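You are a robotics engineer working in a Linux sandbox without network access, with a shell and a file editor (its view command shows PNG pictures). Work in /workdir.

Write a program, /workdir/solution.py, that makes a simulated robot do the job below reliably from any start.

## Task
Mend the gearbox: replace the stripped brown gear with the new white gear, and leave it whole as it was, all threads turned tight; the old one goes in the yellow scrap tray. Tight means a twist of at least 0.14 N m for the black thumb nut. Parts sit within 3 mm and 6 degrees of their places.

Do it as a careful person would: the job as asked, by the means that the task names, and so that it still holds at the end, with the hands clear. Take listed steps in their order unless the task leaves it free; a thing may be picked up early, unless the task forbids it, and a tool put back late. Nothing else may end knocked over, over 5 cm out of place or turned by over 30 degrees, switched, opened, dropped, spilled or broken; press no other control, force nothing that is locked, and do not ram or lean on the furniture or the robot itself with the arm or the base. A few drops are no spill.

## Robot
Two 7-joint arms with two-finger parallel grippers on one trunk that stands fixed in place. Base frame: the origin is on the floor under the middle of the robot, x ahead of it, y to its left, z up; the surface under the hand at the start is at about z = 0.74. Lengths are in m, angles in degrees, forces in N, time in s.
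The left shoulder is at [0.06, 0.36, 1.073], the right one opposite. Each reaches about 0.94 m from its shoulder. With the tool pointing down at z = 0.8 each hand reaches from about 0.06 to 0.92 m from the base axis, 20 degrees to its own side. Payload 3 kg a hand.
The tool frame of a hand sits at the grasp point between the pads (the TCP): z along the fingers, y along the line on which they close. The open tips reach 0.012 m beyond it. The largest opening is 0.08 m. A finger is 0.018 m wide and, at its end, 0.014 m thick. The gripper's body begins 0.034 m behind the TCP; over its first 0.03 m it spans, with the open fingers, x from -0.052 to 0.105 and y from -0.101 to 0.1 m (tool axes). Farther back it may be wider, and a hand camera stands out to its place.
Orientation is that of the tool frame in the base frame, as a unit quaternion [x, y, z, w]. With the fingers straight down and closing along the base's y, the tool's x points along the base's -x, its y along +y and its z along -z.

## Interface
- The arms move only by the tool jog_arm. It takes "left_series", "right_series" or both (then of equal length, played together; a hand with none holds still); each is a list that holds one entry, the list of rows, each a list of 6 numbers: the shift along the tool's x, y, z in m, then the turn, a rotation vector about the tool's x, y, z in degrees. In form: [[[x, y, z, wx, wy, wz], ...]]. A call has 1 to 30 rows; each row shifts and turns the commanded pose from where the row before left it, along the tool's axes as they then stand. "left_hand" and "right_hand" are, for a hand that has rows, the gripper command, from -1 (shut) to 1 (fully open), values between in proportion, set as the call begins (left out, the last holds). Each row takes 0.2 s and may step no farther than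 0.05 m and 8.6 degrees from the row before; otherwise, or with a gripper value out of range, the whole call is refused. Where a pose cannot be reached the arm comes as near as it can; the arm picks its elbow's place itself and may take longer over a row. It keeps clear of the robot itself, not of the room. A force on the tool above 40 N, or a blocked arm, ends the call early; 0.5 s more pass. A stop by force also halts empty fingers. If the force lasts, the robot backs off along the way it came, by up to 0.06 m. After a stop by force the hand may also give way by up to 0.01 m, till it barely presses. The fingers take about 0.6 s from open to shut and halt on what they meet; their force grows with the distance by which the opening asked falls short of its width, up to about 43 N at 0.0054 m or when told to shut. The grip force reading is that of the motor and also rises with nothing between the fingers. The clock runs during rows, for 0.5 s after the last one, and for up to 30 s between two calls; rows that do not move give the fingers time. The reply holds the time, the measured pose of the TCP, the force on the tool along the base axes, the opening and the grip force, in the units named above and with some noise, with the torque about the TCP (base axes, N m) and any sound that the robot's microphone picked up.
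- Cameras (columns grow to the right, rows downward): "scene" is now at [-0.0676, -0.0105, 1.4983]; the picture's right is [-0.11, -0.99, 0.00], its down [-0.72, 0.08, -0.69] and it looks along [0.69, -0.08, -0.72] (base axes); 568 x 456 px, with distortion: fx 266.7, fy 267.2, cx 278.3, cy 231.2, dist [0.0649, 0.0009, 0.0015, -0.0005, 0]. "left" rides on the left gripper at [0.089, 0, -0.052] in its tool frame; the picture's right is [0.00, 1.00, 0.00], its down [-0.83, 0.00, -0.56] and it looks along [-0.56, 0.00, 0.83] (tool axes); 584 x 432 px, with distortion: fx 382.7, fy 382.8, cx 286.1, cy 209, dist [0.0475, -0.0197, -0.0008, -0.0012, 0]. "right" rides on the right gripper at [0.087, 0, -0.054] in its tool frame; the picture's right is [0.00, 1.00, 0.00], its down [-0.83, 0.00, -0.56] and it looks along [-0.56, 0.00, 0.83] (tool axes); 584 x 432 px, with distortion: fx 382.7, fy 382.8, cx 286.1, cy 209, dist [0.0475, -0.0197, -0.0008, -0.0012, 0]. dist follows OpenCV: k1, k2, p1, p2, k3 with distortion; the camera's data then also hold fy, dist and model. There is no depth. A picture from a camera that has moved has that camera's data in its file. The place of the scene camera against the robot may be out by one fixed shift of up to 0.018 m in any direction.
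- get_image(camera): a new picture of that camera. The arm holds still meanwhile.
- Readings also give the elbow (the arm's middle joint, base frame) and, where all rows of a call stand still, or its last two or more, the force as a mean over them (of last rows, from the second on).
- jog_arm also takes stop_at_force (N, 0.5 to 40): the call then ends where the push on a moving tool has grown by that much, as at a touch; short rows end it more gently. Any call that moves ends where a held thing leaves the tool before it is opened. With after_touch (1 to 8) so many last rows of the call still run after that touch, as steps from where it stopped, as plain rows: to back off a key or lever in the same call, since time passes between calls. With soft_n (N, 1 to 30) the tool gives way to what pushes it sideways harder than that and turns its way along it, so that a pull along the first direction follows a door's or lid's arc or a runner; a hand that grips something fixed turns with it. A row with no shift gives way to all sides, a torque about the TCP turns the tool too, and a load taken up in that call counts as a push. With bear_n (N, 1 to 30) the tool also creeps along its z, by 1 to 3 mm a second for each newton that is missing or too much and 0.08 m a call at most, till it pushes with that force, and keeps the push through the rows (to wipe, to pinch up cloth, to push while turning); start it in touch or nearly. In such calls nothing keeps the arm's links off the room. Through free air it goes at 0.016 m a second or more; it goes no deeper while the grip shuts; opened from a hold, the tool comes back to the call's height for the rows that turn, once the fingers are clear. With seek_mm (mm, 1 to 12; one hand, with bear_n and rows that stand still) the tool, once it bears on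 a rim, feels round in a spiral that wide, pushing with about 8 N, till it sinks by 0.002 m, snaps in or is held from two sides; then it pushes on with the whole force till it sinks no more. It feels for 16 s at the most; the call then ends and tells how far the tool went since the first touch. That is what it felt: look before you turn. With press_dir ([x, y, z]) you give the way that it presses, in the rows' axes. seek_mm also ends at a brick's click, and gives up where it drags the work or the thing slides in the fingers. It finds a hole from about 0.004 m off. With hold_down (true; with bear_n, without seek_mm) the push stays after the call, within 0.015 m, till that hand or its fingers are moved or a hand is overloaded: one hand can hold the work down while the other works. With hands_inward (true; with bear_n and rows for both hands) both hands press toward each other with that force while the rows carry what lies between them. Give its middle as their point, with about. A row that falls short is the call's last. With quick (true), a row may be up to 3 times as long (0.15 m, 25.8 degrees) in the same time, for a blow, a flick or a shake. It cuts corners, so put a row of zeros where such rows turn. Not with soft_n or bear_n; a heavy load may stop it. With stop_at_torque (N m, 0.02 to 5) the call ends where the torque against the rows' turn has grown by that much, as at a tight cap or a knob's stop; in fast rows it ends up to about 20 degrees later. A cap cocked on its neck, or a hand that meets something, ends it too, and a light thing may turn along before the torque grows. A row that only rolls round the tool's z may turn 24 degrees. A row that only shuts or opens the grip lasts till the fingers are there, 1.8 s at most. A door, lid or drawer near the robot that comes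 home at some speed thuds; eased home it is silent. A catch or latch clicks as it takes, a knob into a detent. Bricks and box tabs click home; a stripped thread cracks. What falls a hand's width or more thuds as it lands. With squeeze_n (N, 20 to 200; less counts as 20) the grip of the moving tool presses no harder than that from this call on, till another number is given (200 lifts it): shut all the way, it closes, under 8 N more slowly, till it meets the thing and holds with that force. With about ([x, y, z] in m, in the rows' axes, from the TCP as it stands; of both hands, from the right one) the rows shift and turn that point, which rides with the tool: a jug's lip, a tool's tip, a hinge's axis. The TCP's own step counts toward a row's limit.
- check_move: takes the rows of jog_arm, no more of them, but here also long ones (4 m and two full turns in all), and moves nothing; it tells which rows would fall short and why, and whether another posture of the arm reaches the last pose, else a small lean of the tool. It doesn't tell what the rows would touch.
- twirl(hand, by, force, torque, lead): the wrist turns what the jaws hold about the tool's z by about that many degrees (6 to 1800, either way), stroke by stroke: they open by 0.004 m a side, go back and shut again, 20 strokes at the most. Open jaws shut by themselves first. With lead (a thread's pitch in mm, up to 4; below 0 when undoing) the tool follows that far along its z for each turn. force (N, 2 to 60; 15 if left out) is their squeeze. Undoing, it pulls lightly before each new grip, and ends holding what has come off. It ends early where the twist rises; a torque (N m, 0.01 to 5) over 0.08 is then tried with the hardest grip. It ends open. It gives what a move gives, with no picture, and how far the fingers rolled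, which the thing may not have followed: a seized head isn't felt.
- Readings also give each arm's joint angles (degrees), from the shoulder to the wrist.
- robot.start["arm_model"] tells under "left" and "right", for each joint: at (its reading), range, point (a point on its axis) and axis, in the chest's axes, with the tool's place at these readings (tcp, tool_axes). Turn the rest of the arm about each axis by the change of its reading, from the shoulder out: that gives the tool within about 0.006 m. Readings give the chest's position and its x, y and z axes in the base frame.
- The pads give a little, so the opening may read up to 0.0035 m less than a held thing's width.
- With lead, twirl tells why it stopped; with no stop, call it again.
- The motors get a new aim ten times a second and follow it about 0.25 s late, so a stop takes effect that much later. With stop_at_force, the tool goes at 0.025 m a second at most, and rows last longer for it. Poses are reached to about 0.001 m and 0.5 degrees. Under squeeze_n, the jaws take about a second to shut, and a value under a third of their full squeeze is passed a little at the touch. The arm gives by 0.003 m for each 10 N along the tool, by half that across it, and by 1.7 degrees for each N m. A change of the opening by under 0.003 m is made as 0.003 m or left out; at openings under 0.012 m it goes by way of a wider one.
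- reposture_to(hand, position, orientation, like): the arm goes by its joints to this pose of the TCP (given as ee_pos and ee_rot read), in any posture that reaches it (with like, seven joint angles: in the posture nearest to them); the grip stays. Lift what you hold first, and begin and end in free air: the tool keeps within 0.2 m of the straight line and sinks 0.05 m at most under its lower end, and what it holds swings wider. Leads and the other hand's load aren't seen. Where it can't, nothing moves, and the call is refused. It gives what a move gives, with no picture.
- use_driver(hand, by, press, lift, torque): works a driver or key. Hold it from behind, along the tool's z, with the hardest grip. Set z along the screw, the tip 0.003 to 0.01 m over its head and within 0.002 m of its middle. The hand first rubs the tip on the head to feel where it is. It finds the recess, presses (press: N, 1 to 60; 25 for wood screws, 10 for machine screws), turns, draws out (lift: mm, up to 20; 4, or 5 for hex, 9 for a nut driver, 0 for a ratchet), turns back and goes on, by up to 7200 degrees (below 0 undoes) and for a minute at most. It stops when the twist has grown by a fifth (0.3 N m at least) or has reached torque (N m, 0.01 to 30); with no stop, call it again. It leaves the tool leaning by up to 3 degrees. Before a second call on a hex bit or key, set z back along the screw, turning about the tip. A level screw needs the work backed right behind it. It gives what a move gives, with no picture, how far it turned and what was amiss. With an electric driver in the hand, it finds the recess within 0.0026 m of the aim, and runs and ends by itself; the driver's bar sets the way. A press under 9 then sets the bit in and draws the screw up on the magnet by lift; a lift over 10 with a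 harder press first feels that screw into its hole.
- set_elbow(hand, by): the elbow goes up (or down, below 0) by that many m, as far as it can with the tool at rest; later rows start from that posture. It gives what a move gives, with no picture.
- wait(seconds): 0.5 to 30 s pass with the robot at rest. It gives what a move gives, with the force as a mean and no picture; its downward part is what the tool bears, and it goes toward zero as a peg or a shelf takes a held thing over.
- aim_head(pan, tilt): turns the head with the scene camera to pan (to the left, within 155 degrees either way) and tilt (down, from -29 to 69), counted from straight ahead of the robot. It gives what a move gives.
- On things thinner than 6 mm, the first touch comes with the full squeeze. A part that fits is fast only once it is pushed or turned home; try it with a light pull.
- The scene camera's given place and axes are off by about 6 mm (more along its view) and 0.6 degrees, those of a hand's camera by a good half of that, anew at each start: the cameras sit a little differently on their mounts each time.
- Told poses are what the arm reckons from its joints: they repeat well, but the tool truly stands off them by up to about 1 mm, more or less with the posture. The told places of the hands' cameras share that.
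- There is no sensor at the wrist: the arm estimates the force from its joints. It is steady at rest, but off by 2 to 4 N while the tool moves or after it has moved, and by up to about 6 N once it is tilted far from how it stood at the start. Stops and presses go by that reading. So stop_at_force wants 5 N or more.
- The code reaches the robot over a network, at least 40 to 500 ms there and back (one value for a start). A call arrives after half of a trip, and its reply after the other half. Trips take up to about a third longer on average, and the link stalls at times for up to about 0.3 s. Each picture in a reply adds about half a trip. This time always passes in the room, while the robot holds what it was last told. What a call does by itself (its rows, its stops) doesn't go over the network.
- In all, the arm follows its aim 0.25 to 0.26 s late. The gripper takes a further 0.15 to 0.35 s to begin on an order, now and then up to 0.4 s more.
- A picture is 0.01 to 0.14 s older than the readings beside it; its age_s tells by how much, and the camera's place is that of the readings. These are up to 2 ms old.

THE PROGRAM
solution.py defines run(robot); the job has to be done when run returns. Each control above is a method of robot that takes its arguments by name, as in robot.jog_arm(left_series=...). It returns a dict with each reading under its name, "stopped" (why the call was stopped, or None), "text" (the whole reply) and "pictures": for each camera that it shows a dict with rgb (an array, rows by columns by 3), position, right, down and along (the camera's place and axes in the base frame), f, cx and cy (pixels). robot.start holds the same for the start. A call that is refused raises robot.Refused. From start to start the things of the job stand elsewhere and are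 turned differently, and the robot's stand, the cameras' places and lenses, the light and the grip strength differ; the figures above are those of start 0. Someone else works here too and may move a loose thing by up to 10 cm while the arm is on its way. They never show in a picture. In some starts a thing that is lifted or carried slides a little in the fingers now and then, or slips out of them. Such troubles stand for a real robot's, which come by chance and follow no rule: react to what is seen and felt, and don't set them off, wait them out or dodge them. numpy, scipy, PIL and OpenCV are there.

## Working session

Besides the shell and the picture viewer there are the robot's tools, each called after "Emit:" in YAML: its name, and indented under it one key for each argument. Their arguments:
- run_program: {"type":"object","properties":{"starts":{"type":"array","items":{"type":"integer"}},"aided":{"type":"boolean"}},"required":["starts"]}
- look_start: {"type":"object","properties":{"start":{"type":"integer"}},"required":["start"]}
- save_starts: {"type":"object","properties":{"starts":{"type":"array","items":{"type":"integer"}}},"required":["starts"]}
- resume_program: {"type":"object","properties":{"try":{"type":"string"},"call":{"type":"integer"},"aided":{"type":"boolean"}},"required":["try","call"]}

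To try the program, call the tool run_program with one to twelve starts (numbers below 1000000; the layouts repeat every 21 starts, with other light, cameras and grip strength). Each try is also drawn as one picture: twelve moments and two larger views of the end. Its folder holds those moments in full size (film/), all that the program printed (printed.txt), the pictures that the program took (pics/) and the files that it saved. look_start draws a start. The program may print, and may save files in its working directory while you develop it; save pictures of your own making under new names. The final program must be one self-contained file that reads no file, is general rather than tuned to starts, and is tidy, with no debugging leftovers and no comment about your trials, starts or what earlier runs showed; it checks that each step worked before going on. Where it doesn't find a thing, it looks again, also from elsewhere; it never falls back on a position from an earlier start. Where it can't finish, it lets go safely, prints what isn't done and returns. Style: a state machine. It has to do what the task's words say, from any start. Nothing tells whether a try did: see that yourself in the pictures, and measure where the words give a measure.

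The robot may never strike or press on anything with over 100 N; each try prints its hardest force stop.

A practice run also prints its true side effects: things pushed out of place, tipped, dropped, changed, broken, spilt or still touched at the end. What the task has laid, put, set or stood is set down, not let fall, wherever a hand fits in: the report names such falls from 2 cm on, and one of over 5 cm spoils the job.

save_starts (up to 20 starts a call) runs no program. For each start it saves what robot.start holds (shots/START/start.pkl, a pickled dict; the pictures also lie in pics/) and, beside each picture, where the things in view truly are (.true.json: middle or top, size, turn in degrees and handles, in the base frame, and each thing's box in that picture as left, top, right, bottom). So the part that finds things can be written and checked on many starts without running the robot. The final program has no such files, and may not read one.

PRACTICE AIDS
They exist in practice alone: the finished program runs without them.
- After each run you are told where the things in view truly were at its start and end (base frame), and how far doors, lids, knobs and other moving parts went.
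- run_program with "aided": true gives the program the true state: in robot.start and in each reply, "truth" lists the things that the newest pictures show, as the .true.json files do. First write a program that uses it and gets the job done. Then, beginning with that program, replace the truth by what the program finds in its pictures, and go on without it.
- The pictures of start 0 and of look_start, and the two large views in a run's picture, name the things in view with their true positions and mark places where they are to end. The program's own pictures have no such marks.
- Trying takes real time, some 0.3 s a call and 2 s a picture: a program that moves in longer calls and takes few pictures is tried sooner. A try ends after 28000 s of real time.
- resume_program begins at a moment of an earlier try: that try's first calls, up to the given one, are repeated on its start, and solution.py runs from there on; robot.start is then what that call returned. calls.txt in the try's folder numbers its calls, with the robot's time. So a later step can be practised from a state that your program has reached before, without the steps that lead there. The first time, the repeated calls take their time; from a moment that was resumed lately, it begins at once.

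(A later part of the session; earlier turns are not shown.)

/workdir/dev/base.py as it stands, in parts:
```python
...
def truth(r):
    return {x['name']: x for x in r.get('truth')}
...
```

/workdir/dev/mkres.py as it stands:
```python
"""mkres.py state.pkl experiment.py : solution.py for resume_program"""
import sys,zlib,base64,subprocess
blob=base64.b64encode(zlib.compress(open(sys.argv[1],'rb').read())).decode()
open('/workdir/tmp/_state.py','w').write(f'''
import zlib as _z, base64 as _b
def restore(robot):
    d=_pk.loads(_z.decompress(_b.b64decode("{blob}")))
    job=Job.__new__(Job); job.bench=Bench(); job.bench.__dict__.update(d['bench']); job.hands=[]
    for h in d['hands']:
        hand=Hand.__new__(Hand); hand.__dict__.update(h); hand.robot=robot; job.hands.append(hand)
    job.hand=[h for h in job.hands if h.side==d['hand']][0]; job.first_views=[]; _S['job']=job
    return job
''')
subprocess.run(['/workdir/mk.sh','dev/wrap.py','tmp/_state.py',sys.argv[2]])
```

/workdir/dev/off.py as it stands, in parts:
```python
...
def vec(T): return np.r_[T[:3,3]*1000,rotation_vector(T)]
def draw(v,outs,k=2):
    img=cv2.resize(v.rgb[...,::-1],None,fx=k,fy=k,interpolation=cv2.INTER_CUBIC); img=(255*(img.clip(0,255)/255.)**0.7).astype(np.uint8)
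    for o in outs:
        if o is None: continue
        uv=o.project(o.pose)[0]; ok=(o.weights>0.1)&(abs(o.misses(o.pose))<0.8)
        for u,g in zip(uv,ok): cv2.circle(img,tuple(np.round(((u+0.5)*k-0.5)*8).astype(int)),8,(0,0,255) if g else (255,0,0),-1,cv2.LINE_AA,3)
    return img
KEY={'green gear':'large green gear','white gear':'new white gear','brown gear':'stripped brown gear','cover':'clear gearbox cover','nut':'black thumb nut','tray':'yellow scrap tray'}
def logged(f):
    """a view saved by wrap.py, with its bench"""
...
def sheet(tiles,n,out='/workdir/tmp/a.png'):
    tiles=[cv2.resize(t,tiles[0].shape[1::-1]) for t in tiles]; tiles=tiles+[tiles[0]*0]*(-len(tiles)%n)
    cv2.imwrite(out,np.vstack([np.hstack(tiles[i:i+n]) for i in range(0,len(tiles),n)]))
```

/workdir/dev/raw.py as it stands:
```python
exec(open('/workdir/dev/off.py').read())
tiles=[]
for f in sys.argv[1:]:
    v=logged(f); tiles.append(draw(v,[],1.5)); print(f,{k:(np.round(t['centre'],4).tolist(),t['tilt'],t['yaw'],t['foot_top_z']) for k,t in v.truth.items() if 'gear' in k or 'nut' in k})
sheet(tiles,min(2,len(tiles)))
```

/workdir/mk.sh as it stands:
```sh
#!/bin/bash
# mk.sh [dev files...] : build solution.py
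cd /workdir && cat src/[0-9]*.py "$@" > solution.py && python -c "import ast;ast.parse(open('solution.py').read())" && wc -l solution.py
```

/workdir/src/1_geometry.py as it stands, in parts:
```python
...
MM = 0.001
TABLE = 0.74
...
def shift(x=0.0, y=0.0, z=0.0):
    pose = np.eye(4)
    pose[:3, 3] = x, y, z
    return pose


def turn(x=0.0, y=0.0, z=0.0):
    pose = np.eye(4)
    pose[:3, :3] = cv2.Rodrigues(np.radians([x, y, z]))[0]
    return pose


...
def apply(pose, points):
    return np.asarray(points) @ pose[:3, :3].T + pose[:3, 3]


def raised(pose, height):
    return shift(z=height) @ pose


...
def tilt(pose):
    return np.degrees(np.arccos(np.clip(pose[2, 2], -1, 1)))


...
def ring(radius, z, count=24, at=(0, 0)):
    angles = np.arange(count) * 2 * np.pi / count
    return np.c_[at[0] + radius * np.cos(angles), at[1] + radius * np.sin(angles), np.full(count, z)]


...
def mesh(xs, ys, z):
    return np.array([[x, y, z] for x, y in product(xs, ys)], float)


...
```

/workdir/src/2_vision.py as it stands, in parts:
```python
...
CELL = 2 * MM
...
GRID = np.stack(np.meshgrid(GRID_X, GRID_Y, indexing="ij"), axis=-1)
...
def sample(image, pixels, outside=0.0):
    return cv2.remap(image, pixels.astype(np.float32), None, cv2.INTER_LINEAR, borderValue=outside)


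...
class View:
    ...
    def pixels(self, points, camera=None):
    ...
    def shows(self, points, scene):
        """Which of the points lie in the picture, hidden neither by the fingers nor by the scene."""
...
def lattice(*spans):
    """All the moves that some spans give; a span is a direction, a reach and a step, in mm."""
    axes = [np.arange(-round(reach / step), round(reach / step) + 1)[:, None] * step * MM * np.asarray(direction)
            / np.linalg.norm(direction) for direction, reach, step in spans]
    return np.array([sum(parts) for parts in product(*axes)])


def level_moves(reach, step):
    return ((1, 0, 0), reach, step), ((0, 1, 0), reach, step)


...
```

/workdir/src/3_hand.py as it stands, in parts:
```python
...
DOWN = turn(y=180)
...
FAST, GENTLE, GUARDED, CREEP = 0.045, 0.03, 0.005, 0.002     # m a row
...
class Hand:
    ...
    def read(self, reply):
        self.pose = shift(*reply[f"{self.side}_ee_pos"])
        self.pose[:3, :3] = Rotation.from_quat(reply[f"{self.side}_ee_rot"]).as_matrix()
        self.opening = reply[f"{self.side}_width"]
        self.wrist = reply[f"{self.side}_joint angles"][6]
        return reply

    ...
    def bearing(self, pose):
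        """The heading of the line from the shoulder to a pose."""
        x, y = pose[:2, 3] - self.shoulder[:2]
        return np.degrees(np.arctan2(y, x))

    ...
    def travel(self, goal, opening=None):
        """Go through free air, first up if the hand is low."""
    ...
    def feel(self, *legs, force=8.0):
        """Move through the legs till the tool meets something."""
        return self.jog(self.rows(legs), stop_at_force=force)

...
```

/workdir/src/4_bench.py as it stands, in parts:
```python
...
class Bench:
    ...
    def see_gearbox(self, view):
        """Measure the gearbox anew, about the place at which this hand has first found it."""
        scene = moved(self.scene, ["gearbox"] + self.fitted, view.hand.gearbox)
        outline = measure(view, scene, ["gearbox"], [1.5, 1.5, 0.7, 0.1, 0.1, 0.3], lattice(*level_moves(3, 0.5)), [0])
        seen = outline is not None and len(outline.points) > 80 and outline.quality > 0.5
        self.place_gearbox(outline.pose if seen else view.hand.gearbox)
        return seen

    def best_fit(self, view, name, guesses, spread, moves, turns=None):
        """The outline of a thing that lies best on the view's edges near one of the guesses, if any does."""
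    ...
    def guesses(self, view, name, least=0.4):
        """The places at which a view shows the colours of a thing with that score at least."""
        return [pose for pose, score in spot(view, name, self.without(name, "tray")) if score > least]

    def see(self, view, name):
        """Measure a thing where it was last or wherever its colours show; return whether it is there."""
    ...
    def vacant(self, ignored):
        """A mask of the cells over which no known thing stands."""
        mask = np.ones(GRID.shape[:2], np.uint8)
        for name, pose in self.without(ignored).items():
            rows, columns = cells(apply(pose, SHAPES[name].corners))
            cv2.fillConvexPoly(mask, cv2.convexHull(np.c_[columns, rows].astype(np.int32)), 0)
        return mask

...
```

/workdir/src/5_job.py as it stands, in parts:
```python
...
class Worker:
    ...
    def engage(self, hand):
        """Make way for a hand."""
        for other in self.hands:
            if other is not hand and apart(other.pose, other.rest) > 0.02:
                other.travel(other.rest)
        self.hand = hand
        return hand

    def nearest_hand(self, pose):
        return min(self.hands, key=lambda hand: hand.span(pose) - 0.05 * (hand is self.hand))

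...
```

Emit:
resume_program:
  try: "runs/022_start300"
  call: 74
  aided: true

```text
start 300: the program ran to its end; ended at 572 s after 131 calls; force stops 0; side effects: none; picture: runs/024_start300/film.png
truly, at the start (base frame, m): new white gear middle [0.557, 0.082, 0.751], turned -173.0 degrees; large green gear middle [0.685, -0.029, 0.766], turned -90.0 degrees; clear gearbox cover middle [0.685, -0.022, 0.788], turned -90.0 degrees; black thumb nut middle [0.685, -0.072, 0.79], turned -90.0 degrees; stripped brown gear middle [0.685, 0.002, 0.765], turned -90.0 degrees; scrap top [0.575, -0.199, 0.744], turned -84.0 degrees; yellow scrap tray middle [0.575, -0.199, 0.751], turned -84.0 degrees; front carton flap middle [0.828, 0.337, 0.825], turned to 25.0 degrees (shut 180.0, open 0.0); green block middle [0.793, 0.196, 0.752], turned -39.0 degrees; parts scale tare button middle [0.824, -0.375, 0.759], slid to -0.0 (shut 0.0, open 0.002); white block middle [0.788, 0.144, 0.752], turned -22.0 degrees; orange block middle [0.793, 0.092, 0.752], turned -5.0 degrees; red block middle [0.835, 0.2, 0.752], turned -90.0 degrees; right carton flap middle [0.902, 0.256, 0.827], turned to 38.0 degrees (shut 180.0, open 0.0); cross screwdriver middle [0.795, -0.16, 0.755], turned -82.0 degrees; yellow block middle [0.84, 0.148, 0.752], turned -73.0 degrees
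truly, at the end (base frame, m): new white gear middle [0.607, 0.108, 0.751], turned -157.0 degrees; large green gear middle [0.6, 0.013, 0.752], turned -100.0 degrees; clear gearbox cover middle [0.711, -0.214, 0.75], turned -90.0 degrees; black thumb nut middle [0.697, -0.124, 0.747], turned 40.0 degrees; stripped brown gear middle [0.575, -0.198, 0.755], turned -117.0 degrees; scrap top [0.575, -0.199, 0.744], turned -84.0 degrees; orange block middle [0.793, 0.092, 0.752], turned -5.0 degrees; white block middle [0.788, 0.144, 0.752], turned -22.0 degrees; cross screwdriver middle [0.795, -0.16, 0.755], turned -82.0 degrees; yellow scrap tray middle [0.575, -0.199, 0.751], turned -84.0 degrees; green block middle [0.793, 0.196, 0.752], turned -39.0 degrees; yellow block middle [0.84, 0.148, 0.752], turned -73.0 degrees; red block middle [0.835, 0.2, 0.752], turned -90.0 degrees; right carton flap middle [0.902, 0.256, 0.827], turned to 38.0 degrees (shut 180.0, open 0.0); front carton flap middle [0.828, 0.337, 0.825], turned to 25.0 degrees (shut 180.0, open 0.0); small carton middle [0.902, 0.337, 0.775], turned -90.0 degrees
truly, parts that move: front carton flap turns from 180 (shut) to 0 (open) degrees: 25 at the start, 25 to 25 on the way, 25 at the end; parts scale tare button slides from 0 (shut) to 2 (open) mm: -0 at the start, -0 to -0 on the way, -0 at the end; right carton flap turns from 180 (shut) to 0 (open) degrees: 38 at the start, 38 to 38 on the way, 38 at the end; belt speed dial turns from -120 (shut) to 120 (open) degrees: 0 at the start, 0 to 0 on the way, 0 at the end; belt toggle switch turns from 0 (shut) to 25 (open) degrees: 0 at the start, 0 to 0 on the way, 0 at the end
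seed 14800
cover table (array([ 2., 25.]), 0, [0.74, 0.761]) v 2
cover table (array([12., 17.]), 0, [0.74, 0.761]) v 5
cover table (array([ 1., 20.]), 0, [0.74, 0.761]) v 8
cover table (array([21.,  6.]), 0, [0.74, 0.761]) v 11
nut table (array([22.,  5.]), 0, [0.74, 0.754]) v 14
nut table (array([ 97., -44.]), 180, [0.74, 0.754]) v 17
FALLEN (np.str_('nut'), 17, 180)
white gear table (array([17., -8.]), 0, [0.74, 0.763]) v 22
white gear table (array([23., -5.]), 0, [0.74, 0.763]) v 25
white gear table (array([35.,  3.]), 0, [0.74, 0.763]) v 28
white gear table (array([-13.,   8.]), 0, [0.74, 0.763]) v 31
green gear the green gear has slipped out of the fingers
t 572.3
```

```bash
cd /workdir; r=runs/023_start300; python dev/raw.py $r/v015.pkl $r/v016.pkl $r/v032.pkl $r/v033.pkl >/dev/null
```

```text
(no output)
```

View /workdir/tmp/a.png

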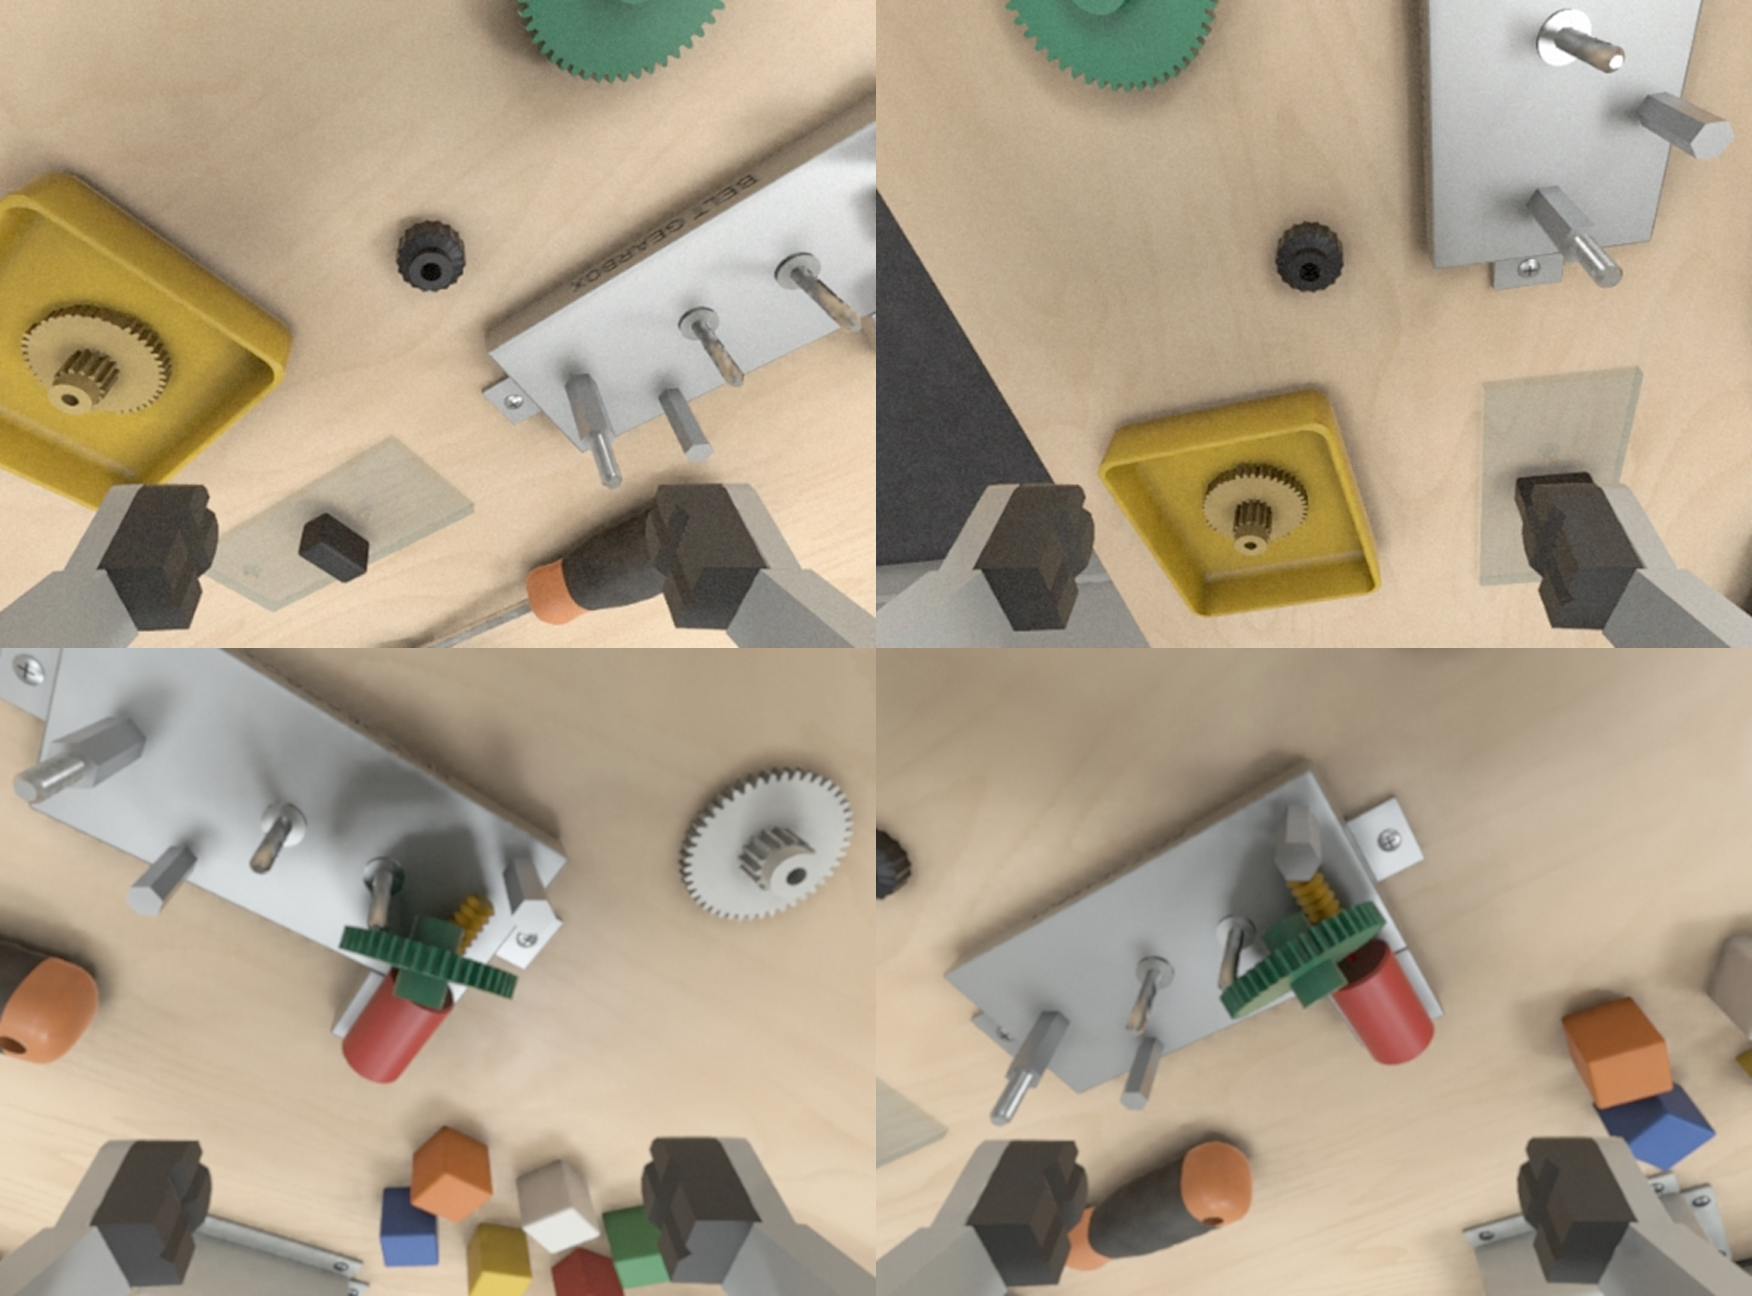

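```bash
cd /workdir && cat > dev/x8.py <<'E'
def _run(robot):
    job=restore(robot); b=job.bench
    D=cv2.distanceTransform(b.vacant(None)&b.bare,cv2.DIST_L2,5)*CELL
    ok=np.minimum(*[np.linalg.norm(GRID-h.shoulder[:2],axis=-1) for h in job.hands])<0.62
    i,j=np.unravel_index((D*ok).argmax(),D.shape); p=shift(*GRID[i,j],TABLE); print(p[:3,3],D[i,j])
    h=job.engage(job.nearest_hand(p))
    for lean,yaw in ((0,0),(22,0),(28,0),(34,0),(40,0),(50,0),(-38,90),(-44,90),(-50,90),(-56,90),(-62,90),(-70,90)):
        R=turn(z=h.bearing(p)+yaw)@DOWN@turn(y=-lean)
        low=apply(R,[[0.105,0,-0.034] if lean>0 else [-0.052,0,-0.034]])[0]
        tool=shift(*(-low[:2]/2))@p@R
        model=max(-low[2],12*MM*np.cos(np.radians(lean))+9*MM*abs(np.sin(np.radians(lean))))
        try:
            h.travel(raised(tool,0.1),0.032)
            h.feel((raised(tool,model+0.004),GUARDED),force=7)
            h.feel((raised(tool,0.008),CREEP),force=6); r=_S['last']
            print(lean,f'model {model*1000:.1f} tcp z {(h.pose[2,3]-TABLE)*1000:.1f} tilt {180-tilt(h.pose):.1f}',r[h.side+'_wrist_force'],r[h.side+'_torque'],r[h.side+'_joint angles'],(r['stopped'] or '')[:40])
            h.travel(raised(tool,0.1))
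        except Setback as e: print(lean,e,_S['last'][h.side+'_joint angles'])
E
python dev/mkres.py runs/022_start300/s_074_fit_white.pkl dev/x8.py
cat > dev/t30.py <<'E'
exec(open('/workdir/dev/off.py').read())
for f in ['023_start300/v015','023_start300/v016','023_start300/v017','024_start300/v018','024_start300/v019','024_start300/v020','024_start300/v015','024_start300/v016']:
    v=logged(f'/workdir/runs/{f}.pkl'); b=v.bench; t=v.truth.get(KEY['nut'])
    o=b.best_fit(v,'nut',b.guesses(v,'nut'),[3,3,.7,.4,.4,5],lattice(*level_moves(8,0.8)))
    print(f,t and (t['centre'],t['tilt']),o and (round(o.quality,2),vec(o.pose)))
E
python dev/t30.py; grep -h "measure nut" runs/022*/log.txt | awk '{print $6}' | sort | uniq -c | tr '\n' ' '
```

```text
1492 solution.py
023_start300/v015 ([0.615, -0.084, 0.747], 180) (np.float64(0.49), array([613.95, -82.77, 739.63,   0.03,   0.01, -11.68]))
023_start300/v016 ([0.615, -0.084, 0.747], 180) None
023_start300/v017 ([0.615, -0.084, 0.747], 180) (np.float64(0.58), array([613.14, -85.3 , 739.6 ,  -0.01,   0.02,   2.7 ]))
024_start300/v018 ([0.697, -0.124, 0.747], 180) None
024_start300/v019 ([0.697, -0.124, 0.747], 180) None
024_start300/v020 ([0.697, -0.124, 0.747], 180) None
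024_start300/v015 ([0.622, -0.075, 0.747], 0) (np.float64(0.75), array([621.66, -74.42, 739.96,  -0.01,   0.03,   4.57]))
024_start300/v016 ([0.622, -0.075, 0.747], 0) (np.float64(0.75), array([622.1 , -74.31, 739.97,   0.  ,   0.04,   4.67]))
      9 q=0.41      10 q=0.42      13 q=0.43       7 q=0.44      13 q=0.45      10 q=0.46       4 q=0.47      16 q=0.48      10 q=0.49       6 q=0.50       4 q=0.51      13 q=0.52       6 q=0.53      11 q=0.54       5 q=0.55       4 q=0.56       4 q=0.57       6 q=0.58       5 q=0.59       7 q=0.60       4 q=0.61       9 q=0.62      10 q=0.63      10 q=0.64      10 q=0.65       5 q=0.66      14 q=0.67      12 q=0.68       7 q=0.69      10 q=0.70      20 q=0.71      12 q=0.72      22 q=0.73      11 q=0.74      22 q=0.75      25 q=0.76      27 q=0.77      42 q=0.78      23 q=0.79      16 q=0.80      22 q=0.81      10 q=0.82      28 q=0.83       6 q=0.84       8 q=0.85       8 q=0.86       3 q=0.88 
```

Emit:
resume_program:
  try: "runs/022_start300"
  call: 74
  aided: true

```text
start 300: the program ran to its end; ended at 445 s after 51 calls; force stops 0; side effects: none; picture: runs/025_start300/film.png
truly, at the start (base frame, m): new white gear middle [0.557, 0.082, 0.751], turned -173.0 degrees; large green gear middle [0.685, -0.029, 0.766], turned -90.0 degrees; clear gearbox cover middle [0.685, -0.022, 0.788], turned -90.0 degrees; black thumb nut middle [0.685, -0.072, 0.79], turned -90.0 degrees; stripped brown gear middle [0.685, 0.002, 0.765], turned -90.0 degrees; scrap top [0.575, -0.199, 0.744], turned -84.0 degrees; yellow scrap tray middle [0.575, -0.199, 0.751], turned -84.0 degrees; front carton flap middle [0.828, 0.337, 0.825], turned to 25.0 degrees (shut 180.0, open 0.0); green block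 middle [0.793, 0.196, 0.752], turned -39.0 degrees; parts scale tare button middle [0.824, -0.375, 0.759], slid to -0.0 (shut 0.0, open 0.002); white block middle [0.788, 0.144, 0.752], turned -22.0 degrees; orange block middle [0.793, 0.092, 0.752], turned -5.0 degrees; red block middle [0.835, 0.2, 0.752], turned -90.0 degrees; right carton flap middle [0.902, 0.256, 0.827], turned to 38.0 degrees (shut 180.0, open 0.0); cross screwdriver middle [0.795, -0.16, 0.755], turned -82.0 degrees; yellow block middle [0.84, 0.148, 0.752], turned -73.0 degrees
truly, at the end (base frame, m): new white gear middle [0.557, 0.082, 0.751], turned -173.0 degrees; large green gear middle [0.581, 0.0, 0.752], turned -90.0 degrees; clear gearbox cover middle [0.7, -0.213, 0.75], turned -90.0 degrees; black thumb nut middle [0.57, -0.08, 0.747], turned 175.0 degrees; stripped brown gear middle [0.575, -0.198, 0.755], turned -117.0 degrees; scrap top [0.575, -0.199, 0.744], turned -84.0 degrees; front carton flap middle [0.828, 0.337, 0.825], turned to 25.0 degrees (shut 180.0, open 0.0); green block middle [0.793, 0.196, 0.752], turned -39.0 degrees; red block middle [0.835, 0.2, 0.752], turned -90.0 degrees; white block middle [0.788, 0.144, 0.752], turned -22.0 degrees; sixth signal lead middle [0.842, 0.427, 0.75]; right carton flap middle [0.902, 0.256, 0.827], turned to 38.0 degrees (shut 180.0, open 0.0); yellow block middle [0.84, 0.148, 0.752], turned -73.0 degrees; small carton middle [0.902, 0.337, 0.775], turned -90.0 degrees; orange block middle [0.793, 0.092, 0.752], turned -5.0 degrees; left carton flap middle [0.902, 0.423, 0.811], turned to -0.0 degrees (shut 180.0, open 0.0)
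truly, parts that move: front carton flap turns from 180 (shut) to 0 (open) degrees: 25 at the start, 25 to 25 on the way, 25 at the end; parts scale tare button slides from 0 (shut) to 2 (open) mm: -0 at the start, -0 to -0 on the way, -0 at the end; right carton flap turns from 180 (shut) to 0 (open) degrees: 38 at the start, 38 to 38 on the way, 38 at the end; belt speed dial turns from -120 (shut) to 120 (open) degrees: 0 at the start, 0 to 0 on the way, 0 at the end; left carton flap turns from 180 (shut) to 0 (open) degrees: -0 at the start, -0 to -0 on the way, -0 at the end
[0.67 0.32 0.74] 0.16145118
0 model 12.0 tcp z 12.6 tilt 0.1 [-0.5, 0.7, 0.6] [-0.08, 0.09, 0.05] [4.8, 38.3, -1.3, 116.0, 2.0, 25.7, -1.4] stopped in row 5 (left hand): the force 
22 model 14.5 tcp z 15.1 tilt 22.2 [-2.0, 1.8, 2.6] [-0.19, -0.09, -0.1] [3.3, 45.8, 0.2, 111.0, 1.8, 1.0, -2.1] stopped in row 4 (left hand): the force 
28 model 19.3 tcp z 15.5 tilt 28.1 [-1.4, 3.0, 3.3] [-0.22, 0.09, -0.12] [3.7, 46.7, -0.1, 113.4, 1.6, -8.2, -1.3] stopped in row 6 (left hand): the force 
34 model 30.5 tcp z 15.4 tilt 33.5 [-6.5, 3.2, 7.8] [-0.25, 0.31, -0.28] [3.7, 48.0, 0.1, 115.1, 1.9, -16.7, -1.5] stopped in row 12 (left hand): the force
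40 model 41.4 tcp z 23.6 tilt 39.7 [-1.6, 2.1, 1.9] [-0.24, 0.08, -0.24] [2.9, 48.9, 0.8, 116.8, 1.3, -25.3, -1.5] stopped in row 15 (left hand): the force
50 model 58.6 tcp z 79.9 tilt 47.3 [-2.0, 2.5, 2.3] [-0.17, 0.06, -0.33] [5.4, 43.4, -2.5, 121.9, -1.5, -32.5, 2.6] 
50 the left hand does not get where it should [2.2, 42.3, 1.5, 122.6, 1.0, -32.7, -1.5]
-38 model 15.0 tcp z 15.4 tilt 38.1 [-1.4, 1.5, 2.9] [0.12, -0.02, 0.08] [18.2, 48.1, -22.8, 101.5, 68.9, 61.2, 37.5] stopped in row 4 (left hand): the force 
-44 model 14.9 tcp z 15.4 tilt 43.8 [-1.3, 0.6, 3.2] [0.12, -0.03, 0.11] [14.6, 49.1, -21.0, 100.0, 70.8, 65.8, 35.4] stopped in row 5 (left hand): the force 
-50 model 18.0 tcp z 14.9 tilt 50.0 [-0.7, 1.8, 5.0] [0.25, -0.01, 0.13] [10.9, 50.8, -19.1, 97.8, 72.2, 71.1, 33.8] stopped in row 7 (left hand): the force 
-56 model 24.1 tcp z 17.8 tilt 55.7 [-1.0, -1.1, 3.9] [0.5, -0.08, 0.1] [7.6, 52.1, -17.5, 96.3, 73.8, 75.8, 32.7] stopped in row 7 (left hand): the force 
-62 model 30.0 tcp z 24.9 tilt 61.8 [-0.6, -0.3, 3.1] [0.32, 0.1, 0.15] [4.2, 53.3, -15.6, 94.4, 74.7, 81.1, 31.5] stopped in row 8 (left hand): the force 
-70 model 37.2 tcp z 33.6 tilt 69.9 [-0.5, -0.2, 3.5] [0.31, 0.14, 0.08] [0.1, 55.5, -13.7, 91.9, 76.7, 87.9, 30.4] stopped in row 6 (left hand): the force 
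t 445.2
```

```bash
cd /workdir && cat > dev/t31.py <<'E'
exec(open('/workdir/dev/off.py').read())
import re
tiles=[]
for r in sorted(glob.glob('/workdir/runs/022_start*'))+sorted(glob.glob('/workdir/runs/020_start*')):
    log=open(r+'/log.txt').read()
    if 'STATE fit_green' not in log: continue
    n=re.findall(r'LOOK v(\d+)',log.split('STATE fit_green')[0])[-1]
    v=logged(f'{r}/v{n}.pkl'); b=v.bench; b.see_gearbox(v); b.see(v,'white gear')
    def tones(name,pts):
        P=apply(b.scene[name],pts*MM); P=P[v.shows(P,b.scene)]
        return np.array([sample(t,v.pixels(P)[None])[0] for t in v.tones]).T
    g=tones('white gear',np.vstack([ring(18,6.4,40),ring(13,6.4,30)])); p=tones('gearbox',mesh(np.linspace(-28,28,12),np.linspace(-55,70,20),11.8))
    q=lambda a:np.percentile(a,[10,50,90],axis=0).T.round(2).tolist()
    print(r[-3:],'gear',q(g),' plate',q(p))
    if len(tiles)<12:
        d=(v.tones[2]-v.tones[1]); d=cv2.GaussianBlur(d,(0,0),1.5); m=np.median(p[:,2]-p[:,1])
        tiles+= [draw(v,[],1),cv2.applyColorMap(np.clip(128+(d-m)*1200,0,255).astype(np.uint8),cv2.COLORMAP_JET)]
sheet(tiles,4)
E
python dev/t31.py
```

```text
300 gear [[-0.36, -0.06, 0.03], [-0.14, -0.14, -0.12], [0.13, 0.16, 0.16]]  plate [[-0.62, -0.12, 0.26], [-0.16, -0.16, -0.12], [0.15, 0.2, 0.21]]
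301 gear [[-0.46, 0.08, 0.23], [-0.15, -0.14, -0.12], [0.13, 0.17, 0.18]]  plate [[-0.87, -0.05, 0.25], [-0.16, -0.16, -0.12], [0.13, 0.2, 0.21]]
302 gear [[-0.48, 0.04, 0.21], [-0.14, -0.14, -0.12], [0.12, 0.17, 0.17]]  plate [[-0.88, -0.12, 0.2], [-0.16, -0.15, -0.11], [0.13, 0.19, 0.2]]
303 gear [[-0.29, 0.11, 0.22], [-0.14, -0.14, -0.12], [0.12, 0.16, 0.17]]  plate [[-0.56, -0.1, 0.21], [-0.16, -0.15, -0.13], [0.15, 0.19, 0.21]]
304 gear [[-0.24, 0.23, 0.32], [-0.14, -0.13, -0.12], [0.13, 0.16, 0.17]]  plate [[-0.58, 0.02, 0.33], [-0.16, -0.16, -0.12], [0.14, 0.2, 0.2]]
305 gear [[-0.3, 0.22, 0.32], [-0.14, -0.14, -0.13], [0.13, 0.17, 0.18]]  plate [[-0.65, 0.02, 0.34], [-0.16, -0.16, -0.13], [0.15, 0.21, 0.22]]
306 gear [[-0.45, 0.08, 0.23], [-0.14, -0.13, -0.11], [0.13, 0.17, 0.18]]  plate [[-0.84, -0.04, 0.25], [-0.16, -0.15, -0.11], [0.13, 0.2, 0.21]]
307 gear [[-0.39, 0.16, 0.27], [-0.16, -0.13, -0.11], [0.12, 0.16, 0.18]]  plate [[-0.73, -0.08, 0.27], [-0.16, -0.15, -0.11], [0.14, 0.19, 0.21]]
308 gear [[-0.41, 0.11, 0.24], [-0.15, -0.14, -0.12], [0.13, 0.17, 0.18]]  plate [[-0.73, -0.04, 0.21], [-0.16, -0.16, -0.11], [0.14, 0.2, 0.21]]
309 gear [[-0.05, 0.06, 0.11], [-0.14, -0.14, -0.13], [0.15, 0.16, 0.16]]  plate [[-0.6, -0.33, -0.25], [-0.14, -0.14, -0.1], [0.14, 0.16, 0.17]]
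311 gear [[-0.3, 0.12, 0.27], [-0.15, -0.14, -0.13], [0.14, 0.17, 0.18]]  plate [[-0.71, -0.05, 0.29], [-0.16, -0.16, -0.13], [0.14, 0.18, 0.21]]
200 gear [[-0.28, 0.11, 0.21], [-0.15, -0.15, -0.13], [0.15, 0.18, 0.19]]  plate [[-0.68, -0.13, 0.15], [-0.17, -0.15, -0.12], [0.15, 0.2, 0.22]]
201 gear [[-0.37, 0.1, 0.22], [-0.14, -0.14, -0.12], [0.13, 0.17, 0.17]]  plate [[-0.69, -0.06, 0.24], [-0.16, -0.15, -0.13], [0.14, 0.19, 0.2]]
202 gear [[-0.35, 0.2, 0.3], [-0.14, -0.14, -0.13], [0.12, 0.17, 0.17]]  plate [[-0.74, 0.04, 0.3], [-0.16, -0.15, -0.1], [0.14, 0.19, 0.2]]
203 gear [[-0.52, 0.09, 0.24], [-0.14, -0.14, -0.12], [0.12, 0.17, 0.17]]  plate [[-0.84, -0.02, 0.25], [-0.17, -0.16, -0.12], [0.13, 0.19, 0.2]]
204 gear [[-0.27, 0.1, 0.2], [-0.15, -0.14, -0.14], [0.14, 0.17, 0.18]]  plate [[-0.65, -0.13, 0.22], [-0.16, -0.15, -0.13], [0.14, 0.19, 0.2]]
205 gear [[-0.11, -0.05, 0.05], [-0.14, -0.13, -0.13], [0.15, 0.15, 0.16]]  plate [[-0.73, -0.26, -0.16], [-0.15, -0.14, -0.08], [0.12, 0.17, 0.18]]
206 gear [[-0.23, 0.16, 0.26], [-0.14, -0.14, -0.12], [0.14, 0.17, 0.18]]  plate [[-0.6, -0.06, 0.25], [-0.16, -0.15, -0.12], [0.15, 0.2, 0.21]]
207 gear [[-0.16, -0.08, 0.04], [-0.14, -0.14, -0.13], [0.15, 0.15, 0.15]]  plate [[-0.79, -0.3, -0.21], [-0.16, -0.15, -0.1], [0.13, 0.17, 0.18]]
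208 gear [[0.03, 0.08, 0.18], [-0.14, -0.14, -0.13], [0.15, 0.16, 0.16]]  plate [[-0.67, -0.23, -0.16], [-0.15, -0.15, -0.08], [0.13, 0.17, 0.18]]
209 gear [[-0.28, 0.14, 0.26], [-0.14, -0.13, -0.13], [0.13, 0.16, 0.17]]  plate [[-0.67, -0.03, 0.28], [-0.16, -0.15, -0.13], [0.14, 0.19, 0.2]]
210 gear [[-0.28, 0.11, 0.19], [-0.15, -0.14, -0.13], [0.14, 0.17, 0.18]]  plate [[-0.65, -0.11, 0.18], [-0.17, -0.16, -0.13], [0.15, 0.19, 0.21]]
211 gear [[-0.34, 0.1, 0.24], [-0.15, -0.14, -0.12], [0.13, 0.17, 0.18]]  plate [[-0.78, -0.07, 0.24], [-0.17, -0.16, -0.12], [0.15, 0.2, 0.21]]
```

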